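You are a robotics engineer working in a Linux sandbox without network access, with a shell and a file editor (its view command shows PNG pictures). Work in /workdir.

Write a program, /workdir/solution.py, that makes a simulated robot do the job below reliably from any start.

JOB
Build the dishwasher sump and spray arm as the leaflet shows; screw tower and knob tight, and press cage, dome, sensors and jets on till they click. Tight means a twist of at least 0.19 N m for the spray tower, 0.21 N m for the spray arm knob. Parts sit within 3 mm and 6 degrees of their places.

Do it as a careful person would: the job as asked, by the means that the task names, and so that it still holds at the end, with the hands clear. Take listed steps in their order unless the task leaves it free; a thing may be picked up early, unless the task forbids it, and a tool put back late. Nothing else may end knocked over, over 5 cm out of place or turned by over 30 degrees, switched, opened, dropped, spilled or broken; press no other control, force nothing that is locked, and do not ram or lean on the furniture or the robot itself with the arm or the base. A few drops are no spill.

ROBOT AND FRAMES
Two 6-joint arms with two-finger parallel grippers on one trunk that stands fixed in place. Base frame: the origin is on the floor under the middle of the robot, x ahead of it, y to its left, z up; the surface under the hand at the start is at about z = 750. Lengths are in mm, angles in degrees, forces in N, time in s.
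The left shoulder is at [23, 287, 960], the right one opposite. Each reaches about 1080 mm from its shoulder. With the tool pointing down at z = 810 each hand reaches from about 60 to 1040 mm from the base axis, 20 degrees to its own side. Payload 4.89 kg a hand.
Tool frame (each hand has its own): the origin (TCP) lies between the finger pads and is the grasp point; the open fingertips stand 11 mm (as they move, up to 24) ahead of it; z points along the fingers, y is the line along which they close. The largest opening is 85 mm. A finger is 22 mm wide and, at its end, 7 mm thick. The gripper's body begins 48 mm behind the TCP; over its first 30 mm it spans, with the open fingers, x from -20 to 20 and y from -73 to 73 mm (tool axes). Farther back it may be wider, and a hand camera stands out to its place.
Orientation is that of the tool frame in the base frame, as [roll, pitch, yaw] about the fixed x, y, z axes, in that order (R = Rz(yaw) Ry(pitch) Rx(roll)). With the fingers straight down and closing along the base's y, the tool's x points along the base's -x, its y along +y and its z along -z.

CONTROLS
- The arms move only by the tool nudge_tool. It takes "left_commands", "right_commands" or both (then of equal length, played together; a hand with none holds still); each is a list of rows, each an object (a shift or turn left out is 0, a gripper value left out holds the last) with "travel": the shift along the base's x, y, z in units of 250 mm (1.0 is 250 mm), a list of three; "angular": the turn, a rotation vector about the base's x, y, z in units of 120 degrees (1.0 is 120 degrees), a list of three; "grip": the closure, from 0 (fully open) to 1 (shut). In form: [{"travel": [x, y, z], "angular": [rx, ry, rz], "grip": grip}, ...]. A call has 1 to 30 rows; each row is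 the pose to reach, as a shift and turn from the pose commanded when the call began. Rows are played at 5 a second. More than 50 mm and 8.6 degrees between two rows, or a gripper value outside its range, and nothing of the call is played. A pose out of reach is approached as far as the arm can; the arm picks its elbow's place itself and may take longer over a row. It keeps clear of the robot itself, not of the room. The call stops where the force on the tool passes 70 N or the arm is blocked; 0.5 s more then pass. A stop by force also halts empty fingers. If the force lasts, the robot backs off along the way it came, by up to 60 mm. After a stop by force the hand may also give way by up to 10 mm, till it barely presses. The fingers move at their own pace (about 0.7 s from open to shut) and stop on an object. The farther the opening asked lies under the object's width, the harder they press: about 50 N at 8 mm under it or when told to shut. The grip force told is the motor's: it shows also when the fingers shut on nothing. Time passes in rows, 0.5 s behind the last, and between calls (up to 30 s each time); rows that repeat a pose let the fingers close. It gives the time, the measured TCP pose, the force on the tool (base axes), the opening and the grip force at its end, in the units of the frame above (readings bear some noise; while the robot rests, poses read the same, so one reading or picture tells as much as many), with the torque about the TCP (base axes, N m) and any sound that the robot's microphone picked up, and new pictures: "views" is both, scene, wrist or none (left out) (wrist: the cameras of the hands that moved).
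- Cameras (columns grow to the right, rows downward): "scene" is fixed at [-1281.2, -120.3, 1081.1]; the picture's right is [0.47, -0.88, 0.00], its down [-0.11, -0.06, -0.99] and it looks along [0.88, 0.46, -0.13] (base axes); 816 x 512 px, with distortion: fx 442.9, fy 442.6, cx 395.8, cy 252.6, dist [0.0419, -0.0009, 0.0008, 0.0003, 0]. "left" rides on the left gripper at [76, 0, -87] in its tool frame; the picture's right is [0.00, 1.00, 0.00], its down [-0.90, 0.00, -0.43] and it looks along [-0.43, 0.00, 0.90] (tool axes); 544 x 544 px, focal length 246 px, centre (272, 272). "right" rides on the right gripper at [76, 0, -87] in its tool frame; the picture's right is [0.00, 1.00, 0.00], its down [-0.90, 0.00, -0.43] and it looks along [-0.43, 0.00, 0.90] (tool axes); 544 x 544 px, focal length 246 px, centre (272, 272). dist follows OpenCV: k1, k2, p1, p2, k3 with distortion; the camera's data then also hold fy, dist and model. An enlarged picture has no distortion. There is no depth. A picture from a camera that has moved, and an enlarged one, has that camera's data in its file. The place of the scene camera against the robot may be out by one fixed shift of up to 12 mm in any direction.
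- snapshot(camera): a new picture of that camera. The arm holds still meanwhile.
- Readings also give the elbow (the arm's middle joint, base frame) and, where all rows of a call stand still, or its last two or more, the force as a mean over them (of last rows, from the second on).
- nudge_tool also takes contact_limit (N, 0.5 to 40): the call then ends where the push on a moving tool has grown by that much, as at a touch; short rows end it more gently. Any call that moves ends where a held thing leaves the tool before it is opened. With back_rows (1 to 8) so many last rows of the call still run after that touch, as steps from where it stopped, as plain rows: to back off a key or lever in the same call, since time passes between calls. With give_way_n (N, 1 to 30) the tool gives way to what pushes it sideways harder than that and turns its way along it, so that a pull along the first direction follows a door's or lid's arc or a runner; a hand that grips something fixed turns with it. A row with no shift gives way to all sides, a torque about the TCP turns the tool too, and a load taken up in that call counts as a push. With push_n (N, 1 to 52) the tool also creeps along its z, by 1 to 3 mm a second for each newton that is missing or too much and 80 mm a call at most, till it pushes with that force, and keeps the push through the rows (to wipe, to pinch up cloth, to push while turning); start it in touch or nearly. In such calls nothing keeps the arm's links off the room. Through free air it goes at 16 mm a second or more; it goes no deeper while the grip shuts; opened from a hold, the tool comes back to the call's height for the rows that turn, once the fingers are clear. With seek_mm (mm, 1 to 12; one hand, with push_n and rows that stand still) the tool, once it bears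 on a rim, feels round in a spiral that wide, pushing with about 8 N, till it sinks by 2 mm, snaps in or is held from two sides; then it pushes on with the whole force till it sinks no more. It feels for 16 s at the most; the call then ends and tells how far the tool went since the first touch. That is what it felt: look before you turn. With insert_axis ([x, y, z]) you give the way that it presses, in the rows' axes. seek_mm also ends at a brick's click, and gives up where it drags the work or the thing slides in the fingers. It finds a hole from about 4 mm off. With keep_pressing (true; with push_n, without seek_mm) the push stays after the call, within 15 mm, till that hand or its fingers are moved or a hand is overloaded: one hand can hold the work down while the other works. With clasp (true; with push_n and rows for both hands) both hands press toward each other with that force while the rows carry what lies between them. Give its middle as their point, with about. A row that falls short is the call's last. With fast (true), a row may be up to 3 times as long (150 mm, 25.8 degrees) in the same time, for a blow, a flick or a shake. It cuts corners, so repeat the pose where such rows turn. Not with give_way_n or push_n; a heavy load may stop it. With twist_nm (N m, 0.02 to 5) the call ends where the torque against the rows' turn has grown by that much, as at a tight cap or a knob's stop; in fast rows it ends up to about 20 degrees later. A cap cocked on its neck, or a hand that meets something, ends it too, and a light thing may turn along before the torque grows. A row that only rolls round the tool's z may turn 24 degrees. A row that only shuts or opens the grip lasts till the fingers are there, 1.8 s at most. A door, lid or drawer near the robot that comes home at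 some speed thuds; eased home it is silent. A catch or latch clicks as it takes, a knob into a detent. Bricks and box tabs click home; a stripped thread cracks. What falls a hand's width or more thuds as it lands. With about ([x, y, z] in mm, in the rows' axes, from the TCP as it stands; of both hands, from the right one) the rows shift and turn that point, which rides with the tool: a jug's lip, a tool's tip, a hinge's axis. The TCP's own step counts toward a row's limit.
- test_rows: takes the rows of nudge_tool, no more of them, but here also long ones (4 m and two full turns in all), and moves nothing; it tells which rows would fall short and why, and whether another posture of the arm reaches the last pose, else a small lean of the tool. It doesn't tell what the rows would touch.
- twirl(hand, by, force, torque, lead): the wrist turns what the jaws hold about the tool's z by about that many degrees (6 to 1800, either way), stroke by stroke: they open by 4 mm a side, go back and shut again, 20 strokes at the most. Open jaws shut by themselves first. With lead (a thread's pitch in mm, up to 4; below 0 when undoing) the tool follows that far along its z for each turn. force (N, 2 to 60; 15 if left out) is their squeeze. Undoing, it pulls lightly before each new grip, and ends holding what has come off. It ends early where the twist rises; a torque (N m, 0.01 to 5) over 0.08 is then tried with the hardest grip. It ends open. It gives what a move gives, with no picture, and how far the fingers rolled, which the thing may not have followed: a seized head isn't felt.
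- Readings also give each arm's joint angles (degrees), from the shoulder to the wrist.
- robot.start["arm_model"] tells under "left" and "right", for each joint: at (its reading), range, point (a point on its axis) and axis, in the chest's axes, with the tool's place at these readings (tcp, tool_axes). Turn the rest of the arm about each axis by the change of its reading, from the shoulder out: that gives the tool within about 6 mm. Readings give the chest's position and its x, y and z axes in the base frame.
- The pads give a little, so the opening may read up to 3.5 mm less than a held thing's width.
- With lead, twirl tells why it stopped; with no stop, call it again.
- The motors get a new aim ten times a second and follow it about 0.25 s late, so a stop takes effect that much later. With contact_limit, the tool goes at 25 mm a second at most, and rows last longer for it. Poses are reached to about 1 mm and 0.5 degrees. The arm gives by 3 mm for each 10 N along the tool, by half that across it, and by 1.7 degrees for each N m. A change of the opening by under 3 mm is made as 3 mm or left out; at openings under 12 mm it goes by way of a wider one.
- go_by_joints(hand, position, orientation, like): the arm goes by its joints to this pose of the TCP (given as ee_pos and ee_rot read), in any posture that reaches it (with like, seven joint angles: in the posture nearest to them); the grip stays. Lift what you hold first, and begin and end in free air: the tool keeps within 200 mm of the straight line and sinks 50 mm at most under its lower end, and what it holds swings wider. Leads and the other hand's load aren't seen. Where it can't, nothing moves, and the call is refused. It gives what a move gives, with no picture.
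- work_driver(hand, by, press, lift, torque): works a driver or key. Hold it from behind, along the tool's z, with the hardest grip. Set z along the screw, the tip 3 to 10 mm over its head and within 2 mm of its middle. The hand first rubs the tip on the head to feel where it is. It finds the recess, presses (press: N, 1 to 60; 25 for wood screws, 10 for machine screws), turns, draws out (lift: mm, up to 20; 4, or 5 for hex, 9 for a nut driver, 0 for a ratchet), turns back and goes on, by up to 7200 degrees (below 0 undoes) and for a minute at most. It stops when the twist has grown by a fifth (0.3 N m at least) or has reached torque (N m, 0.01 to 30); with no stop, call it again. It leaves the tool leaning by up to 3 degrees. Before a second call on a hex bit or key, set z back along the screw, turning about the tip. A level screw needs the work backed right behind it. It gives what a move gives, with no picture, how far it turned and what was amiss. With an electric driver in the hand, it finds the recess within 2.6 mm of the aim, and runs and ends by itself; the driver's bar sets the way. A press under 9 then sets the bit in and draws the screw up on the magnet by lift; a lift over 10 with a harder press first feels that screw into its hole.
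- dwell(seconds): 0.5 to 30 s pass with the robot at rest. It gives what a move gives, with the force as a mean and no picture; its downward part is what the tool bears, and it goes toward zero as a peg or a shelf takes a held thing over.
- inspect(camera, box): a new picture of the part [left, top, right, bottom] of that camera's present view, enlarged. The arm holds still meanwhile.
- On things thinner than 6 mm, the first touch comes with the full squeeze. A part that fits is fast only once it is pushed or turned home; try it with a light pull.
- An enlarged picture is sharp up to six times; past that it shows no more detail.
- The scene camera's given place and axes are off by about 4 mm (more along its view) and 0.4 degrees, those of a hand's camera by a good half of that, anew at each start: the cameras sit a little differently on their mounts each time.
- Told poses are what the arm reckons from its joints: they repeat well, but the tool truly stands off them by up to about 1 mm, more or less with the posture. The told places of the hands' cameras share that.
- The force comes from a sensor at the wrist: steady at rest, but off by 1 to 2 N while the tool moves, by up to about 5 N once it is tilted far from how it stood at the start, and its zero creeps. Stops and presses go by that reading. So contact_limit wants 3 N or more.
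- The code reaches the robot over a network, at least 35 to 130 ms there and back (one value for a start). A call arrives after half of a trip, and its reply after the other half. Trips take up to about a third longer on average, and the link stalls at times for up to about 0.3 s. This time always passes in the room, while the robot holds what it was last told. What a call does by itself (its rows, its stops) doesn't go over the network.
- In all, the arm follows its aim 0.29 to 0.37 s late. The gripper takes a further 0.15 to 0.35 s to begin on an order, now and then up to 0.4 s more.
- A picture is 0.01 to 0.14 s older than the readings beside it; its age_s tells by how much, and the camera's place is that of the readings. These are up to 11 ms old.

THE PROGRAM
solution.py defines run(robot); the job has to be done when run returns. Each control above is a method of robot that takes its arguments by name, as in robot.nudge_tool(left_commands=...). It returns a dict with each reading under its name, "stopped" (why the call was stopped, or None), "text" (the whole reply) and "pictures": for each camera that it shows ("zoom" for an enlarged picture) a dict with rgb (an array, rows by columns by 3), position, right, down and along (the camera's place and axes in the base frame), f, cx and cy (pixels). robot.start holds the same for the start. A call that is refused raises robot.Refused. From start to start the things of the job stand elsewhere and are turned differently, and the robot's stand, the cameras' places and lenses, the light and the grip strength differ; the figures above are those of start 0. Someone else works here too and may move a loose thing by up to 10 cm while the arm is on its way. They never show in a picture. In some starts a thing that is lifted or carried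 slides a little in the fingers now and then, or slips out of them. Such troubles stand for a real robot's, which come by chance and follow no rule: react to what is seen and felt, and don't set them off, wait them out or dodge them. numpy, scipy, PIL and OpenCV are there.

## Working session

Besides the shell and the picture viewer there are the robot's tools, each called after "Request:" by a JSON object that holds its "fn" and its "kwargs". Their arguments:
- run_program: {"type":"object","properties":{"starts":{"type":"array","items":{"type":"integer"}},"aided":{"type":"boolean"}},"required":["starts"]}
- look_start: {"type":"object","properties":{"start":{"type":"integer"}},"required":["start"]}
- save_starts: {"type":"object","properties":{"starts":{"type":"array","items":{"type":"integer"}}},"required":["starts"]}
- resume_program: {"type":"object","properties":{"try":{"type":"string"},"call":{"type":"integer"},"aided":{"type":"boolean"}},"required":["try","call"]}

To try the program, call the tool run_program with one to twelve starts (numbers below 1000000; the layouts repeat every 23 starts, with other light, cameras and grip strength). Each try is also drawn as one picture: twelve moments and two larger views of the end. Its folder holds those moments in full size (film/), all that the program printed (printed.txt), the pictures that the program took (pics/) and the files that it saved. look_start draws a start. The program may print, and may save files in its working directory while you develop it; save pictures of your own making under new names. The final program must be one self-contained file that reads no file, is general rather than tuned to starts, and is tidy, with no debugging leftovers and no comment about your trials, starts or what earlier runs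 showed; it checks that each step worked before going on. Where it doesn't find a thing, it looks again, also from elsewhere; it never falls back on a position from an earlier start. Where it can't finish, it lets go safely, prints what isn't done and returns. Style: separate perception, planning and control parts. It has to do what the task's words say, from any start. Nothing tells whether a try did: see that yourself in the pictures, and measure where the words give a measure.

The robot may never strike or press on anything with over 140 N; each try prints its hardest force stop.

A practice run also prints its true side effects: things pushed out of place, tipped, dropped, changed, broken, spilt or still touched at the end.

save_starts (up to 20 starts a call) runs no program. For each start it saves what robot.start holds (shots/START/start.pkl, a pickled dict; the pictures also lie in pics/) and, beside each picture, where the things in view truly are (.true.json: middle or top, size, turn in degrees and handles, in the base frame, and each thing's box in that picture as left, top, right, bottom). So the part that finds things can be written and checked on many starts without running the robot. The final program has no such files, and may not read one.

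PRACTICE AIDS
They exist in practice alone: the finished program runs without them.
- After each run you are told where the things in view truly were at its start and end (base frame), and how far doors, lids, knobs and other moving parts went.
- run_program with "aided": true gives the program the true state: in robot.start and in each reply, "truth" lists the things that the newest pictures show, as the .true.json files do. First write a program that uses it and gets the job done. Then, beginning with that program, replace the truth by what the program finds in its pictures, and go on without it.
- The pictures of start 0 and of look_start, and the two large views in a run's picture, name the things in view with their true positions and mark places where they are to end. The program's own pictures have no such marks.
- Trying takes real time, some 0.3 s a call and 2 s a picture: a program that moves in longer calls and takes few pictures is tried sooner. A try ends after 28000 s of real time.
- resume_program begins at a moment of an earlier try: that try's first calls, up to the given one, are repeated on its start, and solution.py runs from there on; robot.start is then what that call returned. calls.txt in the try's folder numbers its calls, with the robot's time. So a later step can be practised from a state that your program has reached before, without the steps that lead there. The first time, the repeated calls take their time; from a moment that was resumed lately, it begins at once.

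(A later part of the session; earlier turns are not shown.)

View /workdir/tmp/o.png

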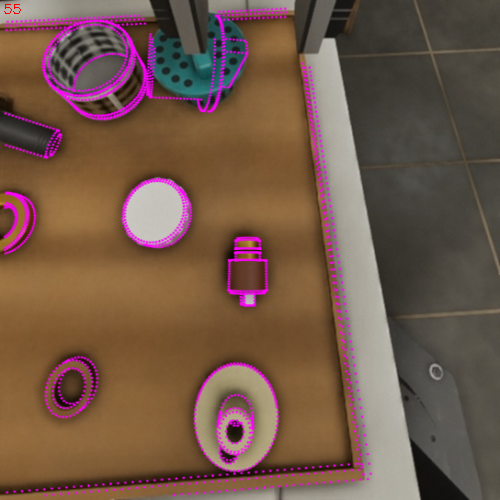

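```bash
cd /workdir && ls && wc -l src/*
```

```text
__pycache__
build.py
dev.py
dev_log.py
ed.py
exp1.py
exp10.py
exp11.py
exp12.py
exp2.py
exp3.py
exp4.py
exp5.py
exp6.py
exp7.py
exp8.py
exp9.py
exph.py
fit_h.py
fitdev.py
geo.py
mont.py
pics
runs
shots
show.py
solution.py
src
start0
t1.py
t10.py
t11.py
t12.py
t13.py
t14.py
t15.py
t16.py
t17.py
t18.py
t19.py
t2.py
t20.py
t21.py
t22.py
t23.py
t24.py
t25.py
t26.py
t27.py
t28.py
t29.py
t3.py
t30.py
t31.py
t4.py
t5.py
t6.py
t7.py
t8.py
t9.py
tmp
truth.py
vis.py
   296 src/a_geometry.py
   184 src/b_models.py
   437 src/c_perception.py
   226 src/d_scene.py
   339 src/e_planning.py
   530 src/f_control.py
   252 src/g_job.py
  2264 total
```

```bash
cd /workdir && cat src/e_planning.py
```

```text
from d_scene import *  # DEV
# ======================================================================================
# Planning
# ======================================================================================


def tool_pose(position, yaw, lean=0.0):
    """Tool pose with the fingers down, then leant forward (away from the camera) and turned by yaw."""
    return shift(position) @ turn(Z * yaw) @ turn(-Y * lean) @ FINGERS_DOWN


class Linkage:
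    """Kinematics of one arm, from the model that the robot gives."""

    def __init__(self, model, chest):
        real = [index for index, axis in enumerate(model["axis"]) if any(axis)]
        self.at, self.range = np.array(model["at"])[real], np.array(model["range"])[real]
        self.points = carry(chest, np.array(model["point"])[real])
        self.axes = unit(np.array(model["axis"])[real] @ chest[:3, :3].T)
        self.tool = shift(model["tcp"])
        self.tool[:3, :3] = Rotation.from_matrix(np.array(model["tool_axes"]).T).as_matrix()
        self.tool = chest @ self.tool
        self.offset = (origin(self.tool) - self.points[0]) @ self.axes[1] * np.sign(
            self.axes[1] @ np.cross(Z, origin(self.tool) - self.points[0]))

    def bearing(self, position):
        """Direction of the arm's plane when the tool hangs at a position."""
        x, y, _ = position - self.points[0]
        return math.degrees(math.atan2(y, x) - math.asin(np.clip(self.offset / math.hypot(x, y), -1, 1)))

    def split(self, tool):
        """A tool's turn as its swing away from straight down and its yaw, within the wrist's range."""
        lean = swing(-Z, tool[:3, 2])
        yaw = heading(turn(-lean) @ tool @ FINGERS_DOWN)
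        bearing = self.bearing(origin(tool))
        return lean, bearing + wrap(yaw - bearing)

    def between(self, start, end, step, angle_step):
        """Poses along a straight way from one pose to another that the wrist can follow."""
        (lean0, yaw0), (lean1, yaw1) = self.split(start), self.split(end)
        way = origin(end) - origin(start)
        count = math.ceil(max(np.linalg.norm(way) / step,
                              (np.linalg.norm(lean1 - lean0) + abs(yaw1 - yaw0)) / angle_step, 1))
        return [shift(origin(start) + t * way) @ turn(lean0 + t * (lean1 - lean0))
                @ turn(Z * (yaw0 + t * (yaw1 - yaw0))) @ FINGERS_DOWN for t in np.arange(1, count + 1) / count]

    def forward(self, joints):
        pose, points, axes = np.eye(4), [], []
        for point, axis, angle in zip(self.points, self.axes, joints - self.at):
            points.append(carry(pose, point))
            axes.append(pose[:3, :3] @ axis)
            pose = pose @ turn(axis * angle, point)
        return pose @ self.tool, np.array(points), np.array(axes)

    def reach(self, tool):
        """The places of the joints with the tool at a pose; None if that is not within easy reach."""
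        joints = self.at.copy()
        swivel = self.bearing(origin(tool)) - self.bearing(origin(self.tool))
        joints[0] += swivel * self.axes[0][2]
        joints[5] += (self.split(tool)[1] - self.split(self.tool)[1] - swivel) * self.axes[5][2]
        for _ in range(40):
            pose, points, axes = self.forward(joints)
            miss = np.hstack([origin(tool) - origin(pose), 4 * rotation_vector(tool @ inverse(pose))])
            if np.linalg.norm(miss) < 1:
                within = (joints > self.range[:, 0] + 12) & (joints < self.range[:, 1] - 12)
                return points if within.all() and 20 < abs(joints[4]) < 160 else None
            slopes = np.hstack([np.radians(np.cross(axes, origin(pose) - points)), 4 * axes]).T
            step = np.linalg.solve(slopes.T @ slopes + 0.05 * np.eye(6), slopes.T @ miss)
            joints += step / max(1, np.abs(step).max() / 15)
            joints[2] = max(joints[2], 5)
        return None


def swept_boxes(width, opening, margin):
    """The room that the hand takes as it shuts from an opening to a width, with a margin on its outer sides."""
    shut, wide = hand_boxes(width + 0.8), hand_boxes(opening)
    boxes = np.stack([np.minimum(shut, wide)[..., 0], np.maximum(shut, wide)[..., 1]], axis=-1)
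    growth = np.tile([[-margin, margin], [-margin, margin], [0, 1.2]], (len(boxes), 1, 1))
    growth[0:6:2, 1, 1] = growth[1:6:2, 1, 0] = 0
    growth[6:] = (-4, 4)
    return boxes + growth


def rise_over(tool, boxes, points):
    """How far boxes that are lowered from above stop over a tool pose, as they meet the first of some points."""
    up = np.where(abs(tool[2, :3]) < 1e-6, 1e-6, tool[2, :3])
    steps = (carry(inverse(tool), points) / up).T[..., None]
    near, far = np.sort(boxes / up[:, None], axis=-1).T
    enter, leave = (steps - far[:, None]).max(axis=0), (steps - near[:, None]).min(axis=0)
    return leave[enter < leave].max(initial=-math.inf)


def weakness(tool, width, ends):
    """The cost of a grip that has too little of the line between two points well on its pads."""
    x, _, z = carry(inverse(tool), line(*ends, 0.5)[0]).T
    inset = np.minimum(11 - abs(x), 18.5 - abs(z - fingertip(width) + 18.5))
    length = np.linalg.norm(ends[1] - ends[0])
    held = np.clip(inset / 3, 0, 1).mean() * length
    return 30 * max(0, 1 - held / min(length - 1.5, 11)) ** 2 if held > 2 else math.inf


def resting_leans(shape, pose):
    """The leans of the hand at which a part, held at a pose in the tool frame, can be put down; each with a cost."""
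    if abs(pose[1, 2]) > 0.5:
        return [(24, 0)]
    stand = math.degrees(math.atan2(-pose[0, 2], -pose[2, 2]))
    leans = [(0, stand), (3, stand - math.copysign(shape.tipping / 2, stand)),
             (20, wrap(stand + 90)), (20, wrap(stand - 90))]
    return [(cost, lean) for cost, lean in leans if -75 <= lean <= 55]


@dataclass
class Grip:
    """How a part sits in the hand."""
    pose: np.ndarray            # of the part, in the tool frame
    width: float
    opening: float              # to come and to go with
    direct: bool                # whether it can be seated like this; if not, it is put down to be taken anew

    def raised(self, tool, rise):
        """The tool's pose and the grip, when the part is taken higher up."""
        higher = shift(Z * rise) @ tool
        return higher, replace(self, pose=inverse(higher) @ tool @ self.pose)


class Planner:
    """Finds poses and ways for one arm that keep it clear of all that is in the scene."""

    def __init__(self, scene, linkage, camera):
        self.scene, self.linkage, self.camera = scene, linkage, camera
        self.failed = []

    def rise(self, tool, boxes, points):
        """How much higher than a pose the hand has to stay to be clear of the floor and of some points."""
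        corners = carry(tool, corners_of(boxes)).reshape(-1, 3)
        (left, front, low), (right, back, _) = corners.min(axis=0), corners.max(axis=0)
        x, y, z = points.T
        near = points[(z > low) & (x > left) & (x < right) & (y > front) & (y < back)]
        return max(0, rise_over(tool, boxes, near), (self.scene.floor(corners) - corners[:, 2]).max())

    def wall_gap(self, tool, opening, joints=None):
        wall = inverse(self.scene.wall)
        gap = carry(wall @ tool, corners_of(hand_boxes(opening)))[..., 0].min() - 5
        return gap if joints is None else min(gap, (carry(wall, joints[3:])[:, 0] - LINK_RADII).min())

    def is_free(self, tool, opening):
        """Whether the arm reaches a pose with its links clear of wall, bench, leaflet and trunk."""
        joints = self.linkage.reach(tool) if self.wall_gap(tool, opening) > 0 else None
        if joints is None or self.wall_gap(tool, opening, joints) < 0:
            return False
        links = joints[3:]
        room = np.min([links[:, 2] - self.scene.table - 50, -carry(inverse(self.scene.leaflet.pose), links)[:, 1],
                       np.hypot(*links[:, :2].T) - TRUNK_RADIUS], axis=0)
        return bool((room > LINK_RADII).all())

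    def awkwardness(self, tool, yaw):
        """What it costs to be turned away from a yaw, to lean, and to come near a pose that has failed."""
        lean, own = self.linkage.split(tool)
        tried = sum(np.linalg.norm(origin(tool) - origin(pose)) < 15
                    and np.linalg.norm(rotation_vector(tool @ inverse(pose))) < 20 for pose in self.failed)
        return abs(wrap(own - yaw)) / 150 + np.linalg.norm(lean) / 15 + 3 * tried

    def route(self, start, end, opening, load=None):
        """Corners of a way: up, across at a safe height and clear of the wall, and down. The load is a held body."""
        boxes = hand_boxes(opening)
        if load:
            points = carry(inverse(start), load.points)
            boxes = np.vstack([boxes, [np.column_stack([points.min(axis=0), points.max(axis=0)])]])
        boxes += (-8, 8)
        height = min(start[2, 3], end[2, 3])
        corners = [shift(Z * (height - pose[2, 3])) @ pose for pose in (start, end)]
        lack = -min(self.wall_gap(pose, opening, self.linkage.reach(pose))
                    for pose in self.linkage.between(*corners, 60, 15))
        if lack > 3:
            corners[1:1] = [shift(self.scene.wall[:3, 0] * (lack + 5)) @ pose for pose in corners]
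        poses = [pose for pair in zip(corners, corners[1:]) for pose in self.linkage.between(*pair, 15, 8)]
        points = self.scene.obstacles(load)
        lowest = min(carry(pose, corners_of(boxes))[..., 2].min() for pose in poses)
        rise = max(self.scene.table + TRAVEL_HEIGHT - lowest, *(self.rise(pose, boxes, points) for pose in poses))
        floors = [start[2, 3], *[height] * (len(corners) - 2), end[2, 3]]
        return [shift(Z * max(rise, floor - height)) @ pose for pose, floor in zip(corners, floors)] + [end]

    def cheapest(self, tools, yaw, boxes, points, opening, most, limit=math.inf):
        """Of some tool poses the free one that costs least, if under a limit: its cost, the pose, and its rise."""
        best = (limit, None, 0)
        for cost, tool in sorted(((self.awkwardness(tool, yaw), tool) for tool in tools), key=lambda pair: pair[0]):
            if cost >= best[0]:
                break
            rise = self.rise(tool, boxes, points)
            cost += 4 * rise / most
            if rise <= most and cost < best[0] and self.is_free(shift(Z * rise) @ tool, opening):
                best = (cost, tool, rise)
        return best

    def sighting(self, point, height, yaw, slant, lean):
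        """The tool pose with the camera at a height over a point, and set back from it by a slant."""
        tool = tool_pose(point + height * (Z - ring(1, yaw)[0] * math.tan(math.radians(slant))), yaw, lean)
        return shift(-tool[:3, :3] @ origin(self.camera.mount)) @ tool

    def viewpoint(self, point, height, opening, slant=0, yaw=None):
        """A free tool pose that is as near to such a sighting as can be; None if there is none."""
        yaw = self.scene.forward if yaw is None else yaw
        tools = [self.sighting(point, height, angle, slant + extra, max(0, slant - 20) + extra)
                 for angle in yaw + np.arange(0, 360, 15) for extra in ((0, -15, 15, -30) if slant <= 20 else (0, 10))]
        _, tool, rise = self.cheapest(tools, yaw, hand_boxes(opening) + (-12, 12), self.scene.obstacles(), opening, 120)
        return None if tool is None else shift(Z * rise) @ tool

    def put(self, grip, poses, points, yaw, most, limit=math.inf):
        """Of some poses for a held part, the one that suits the hand best, as `cheapest` gives it."""
        boxes = swept_boxes(grip.width, grip.opening, 1.2)
        return self.cheapest([pose @ inverse(grip.pose) for pose in poses], yaw, boxes, points, grip.opening, most, limit)

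    def seat(self, part, grip, points, most):
        """How to bring a held part to its place."""
        home, kind = self.scene.home(part), part.kind
        yaw = self.scene.forward
        if kind.fit == "screw":
            yaw = self.linkage.bearing(origin(home)) + STROKE
        if kind.fit == "jet":
            yaw = heading(home) + 180 * (part.place[0] < 0)
        first = 0 if kind.period else yaw - self.linkage.split(home @ inverse(grip.pose))[1]
        poses = [home @ turn(Z * angle) for angle in first + np.arange(0, 360, kind.period or 15)]
        return self.put(grip, poses, points, yaw, most)

    def free_spots(self, part, points):
        """The places of the nearer tray that lie farthest from some points, and from the spray arm to come."""
        if part in (self.scene.knob, *self.scene.jets):
            points = np.vstack([points, self.scene.overhang(part)])
        tray = self.scene.trays[self.scene.side_of(part.body.middle)]
        spots = grid(120, 10) + Z * TRAY_FLOOR
        spots = carry(tray.pose, spots[(abs(spots[:, :2]) < TRAY_SIZE / 2 - 30).all(axis=1)])
        room = np.array([np.hypot(*(points - place)[:, :2].T).min() for place in spots])
        return [spots[index] for index in peaks(room, spots, 6, 25) if room[index] > part.kind.shape.radius + 8]

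    def set_down(self, part, grip, spots, points, limit=math.inf):
        """How to put a held part down on a free spot: upright if it can be, else on its side."""
        shape, best = part.kind.shape, (limit, None, 0)
        for penalty, lean in resting_leans(shape, grip.pose):
            pose = tool_pose((0, 0, 0), self.scene.forward, lean) @ grip.pose
            pose = shift(-carry(pose, shape.middle)) @ pose
            pose = shift(-Z * carry(pose, shape.points)[:, 2].min()) @ pose
            for extra, place in zip(penalty + np.arange(len(spots)) / 4, spots):
                if extra + abs(lean) / 15 < best[0]:
                    poses = [shift(place) @ turn(Z * angle) @ pose for angle in range(0, 360, 30)]
                    cost, tool, rise = self.put(grip, poses, points, self.scene.forward,
                                                5 if tilt(pose) > 45 else 2, best[0] - extra)
                    best = best if tool is None else (cost + extra, tool, rise)
        return best

    def holds(self, part):
        """The ways to set the pads on a part: its pose, the width, the line of contact, how low to reach, the yaws."""
        kind, pose = part.kind, part.body.pose
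        if part.upright or tilt(pose) > 168:
            pose = turn(swing(pose[:3, 2], Z if part.upright else -Z), part.body.middle) @ pose
        along = math.degrees(math.atan2(pose[1, 2], pose[0, 2]))
        for hold in kind.holds:
            ends = carry(pose, [(*hold.at, hold.low), (*hold.at, hold.high)])
            if hold.closing is not None:
                closing = pose @ turn(Z * hold.closing)
                yaws = [heading(closing) - 90, heading(closing) + 90] if abs(closing[2, 0]) < 0.2 else []
            elif abs(pose[2, 2]) > 0.999:
                yaws = self.scene.forward + np.arange(0, 360, 15)
            else:
                yaws = [along, along + 180]
            yield pose, hold.width, ends, ends[:, 2].min() - 7 * math.hypot(*pose[:2, 2]), yaws
        spread = (carry(pose, kind.solid) - part.body.middle) @ ring(1, along)[0]
        if abs(pose[2, 2]) < 0.6 and np.ptp(spread) < FULL_OPENING - 15:
            middle = part.body.middle + ring(1, along)[0] * (spread.min() + spread.max()) / 2
            yield pose, np.ptp(spread), [middle - 5 * Z, middle + 3 * Z], middle[2] - 7, [along - 90, along + 90]

    def grips(self, part, direct):
        """Tool poses at a part, the cheapest first, each with the least cost to come, a grip and a line of contact."""
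        leans, slides = range(-45, 46, 15) if direct else range(-75, 51, 15), (0, -4, 4, -8, 8)
        if direct and part.kind.fit == "screw":
            leans, slides = (0,), (0,)
        options = []
        for pose, width, ends, lowest, yaws in self.holds(part):
            for yaw, lean, slide in itertools.product(yaws, leans, slides):
                tool = tool_pose(np.mean(ends, axis=0), yaw, lean) @ shift(0, 0, 6 - fingertip(width))
                corner = carry(tool, [(x, 0, fingertip(width)) for x in (-11, 11)])[:, 2].min()
                tool = shift(slide * ring(1, yaw)[0] + Z * (lowest - corner)) @ tool
                cost = self.awkwardness(tool, self.scene.forward) + abs(slide) / 5
                to_come = abs(lean) / 15 if direct else min(
                    (penalty + abs(rest) / 15 for penalty, rest in resting_leans(part.kind.shape, inverse(tool) @ pose)),
                    default=math.inf)
                options += [(cost + (6 - play) / 2, to_come, tool, ends,
                             Grip(inverse(tool) @ pose, width, min(width + 2 * play, FULL_OPENING), direct))
                            for play in (6, 4, 2.5)]
        return sorted(options, key=lambda option: option[0] + option[1])

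    def best_grip(self, part, direct):
        """The tool's pose and the grip to take a part with, to seat it or else to put it down; None if there is none."""
        points = self.scene.obstacles(part.body)
        spots = [] if direct else self.free_spots(part, points)
        best, least, seats = None, math.inf, {}
        for cost, to_come, tool, ends, grip in self.grips(part, direct):
            if cost + to_come >= least:
                break
            if self.wall_gap(tool, grip.opening) < 0:
                continue
            boxes = swept_boxes(grip.width, grip.opening, 2.5)
            rise = max(self.rise(tool, boxes, points), self.rise(tool, boxes, carry(tool @ grip.pose, part.kind.solid)))
            tool, grip = grip.raised(tool, rise)
            if cost + to_come + weakness(tool, grip.width, ends) >= least or not self.is_free(tool, grip.opening):
                continue
            if direct:
                key = (grip.opening, *grip.pose[:3, 0 if part.kind.period else 2:].round(1).ravel())
                extra, seat, rise = seats[key] = seats.get(key) or self.seat(part, grip, points, 30)
                choices = [(extra + (rise - lift), *grip.raised(tool, lift))
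                           for lift in np.linspace(max(0, rise - 3.5), rise, 3)]
            else:
                extra, seat, _ = self.set_down(part, grip, spots, points, least - cost)
                choices = [(extra, tool, grip)]
            for extra, tool, grip in choices if seat is not None else ():
                if cost + extra + weakness(tool, grip.width, ends) < least:
                    best, least = (tool, grip), cost + extra + weakness(tool, grip.width, ends)
        note("grip", part.kind.name, least, best and (best[1].opening, self.linkage.split(best[0])[1], np.linalg.norm(self.linkage.split(best[0])[0]), origin(best[1].pose)))  # DEV
        return best

    def pressing(self, part):
        """The tool's pose with the fingertips on a part that is home, and their opening."""
        height, opening, closing = part.kind.press
        tool = tool_pose(Z * (height + fingertip(opening)), closing - 90)
        grip = Grip(inverse(tool), opening, opening, True)
        return self.seat(part, grip, self.scene.obstacles(part.body), 2)[1], opening

    def screw_grip(self, part, yaw):
        """The tool's pose to take a part on its thread, with the wrist at a yaw."""
        kind, hold, home = part.kind, part.kind.holds[0], origin(self.scene.home(part))
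        height = kind.rest * max(0, 1 - part.turned / kind.thread) + hold.low + 0.5 + fingertip(hold.width)
        return tool_pose(home + Z * height, self.linkage.bearing(home) + yaw)

    def blade_grip(self, side, angle):
        """The tool's pose to take that blade of the mounted spray arm which stays on one side in a turn by an angle."""
        hold, arm = BLADE_HOLD, self.scene.arm
        middle = -90 * SIDES[side] - angle / 2
        yaw = middle + wrap(heading(arm.body.pose) - middle, 180)
        place = Z * (hold.low - 2 + fingertip(hold.width)) + hold.at[0] * ring(1, yaw)[0]
        return tool_pose(origin(self.scene.home(arm)) + place, yaw + 180)
```

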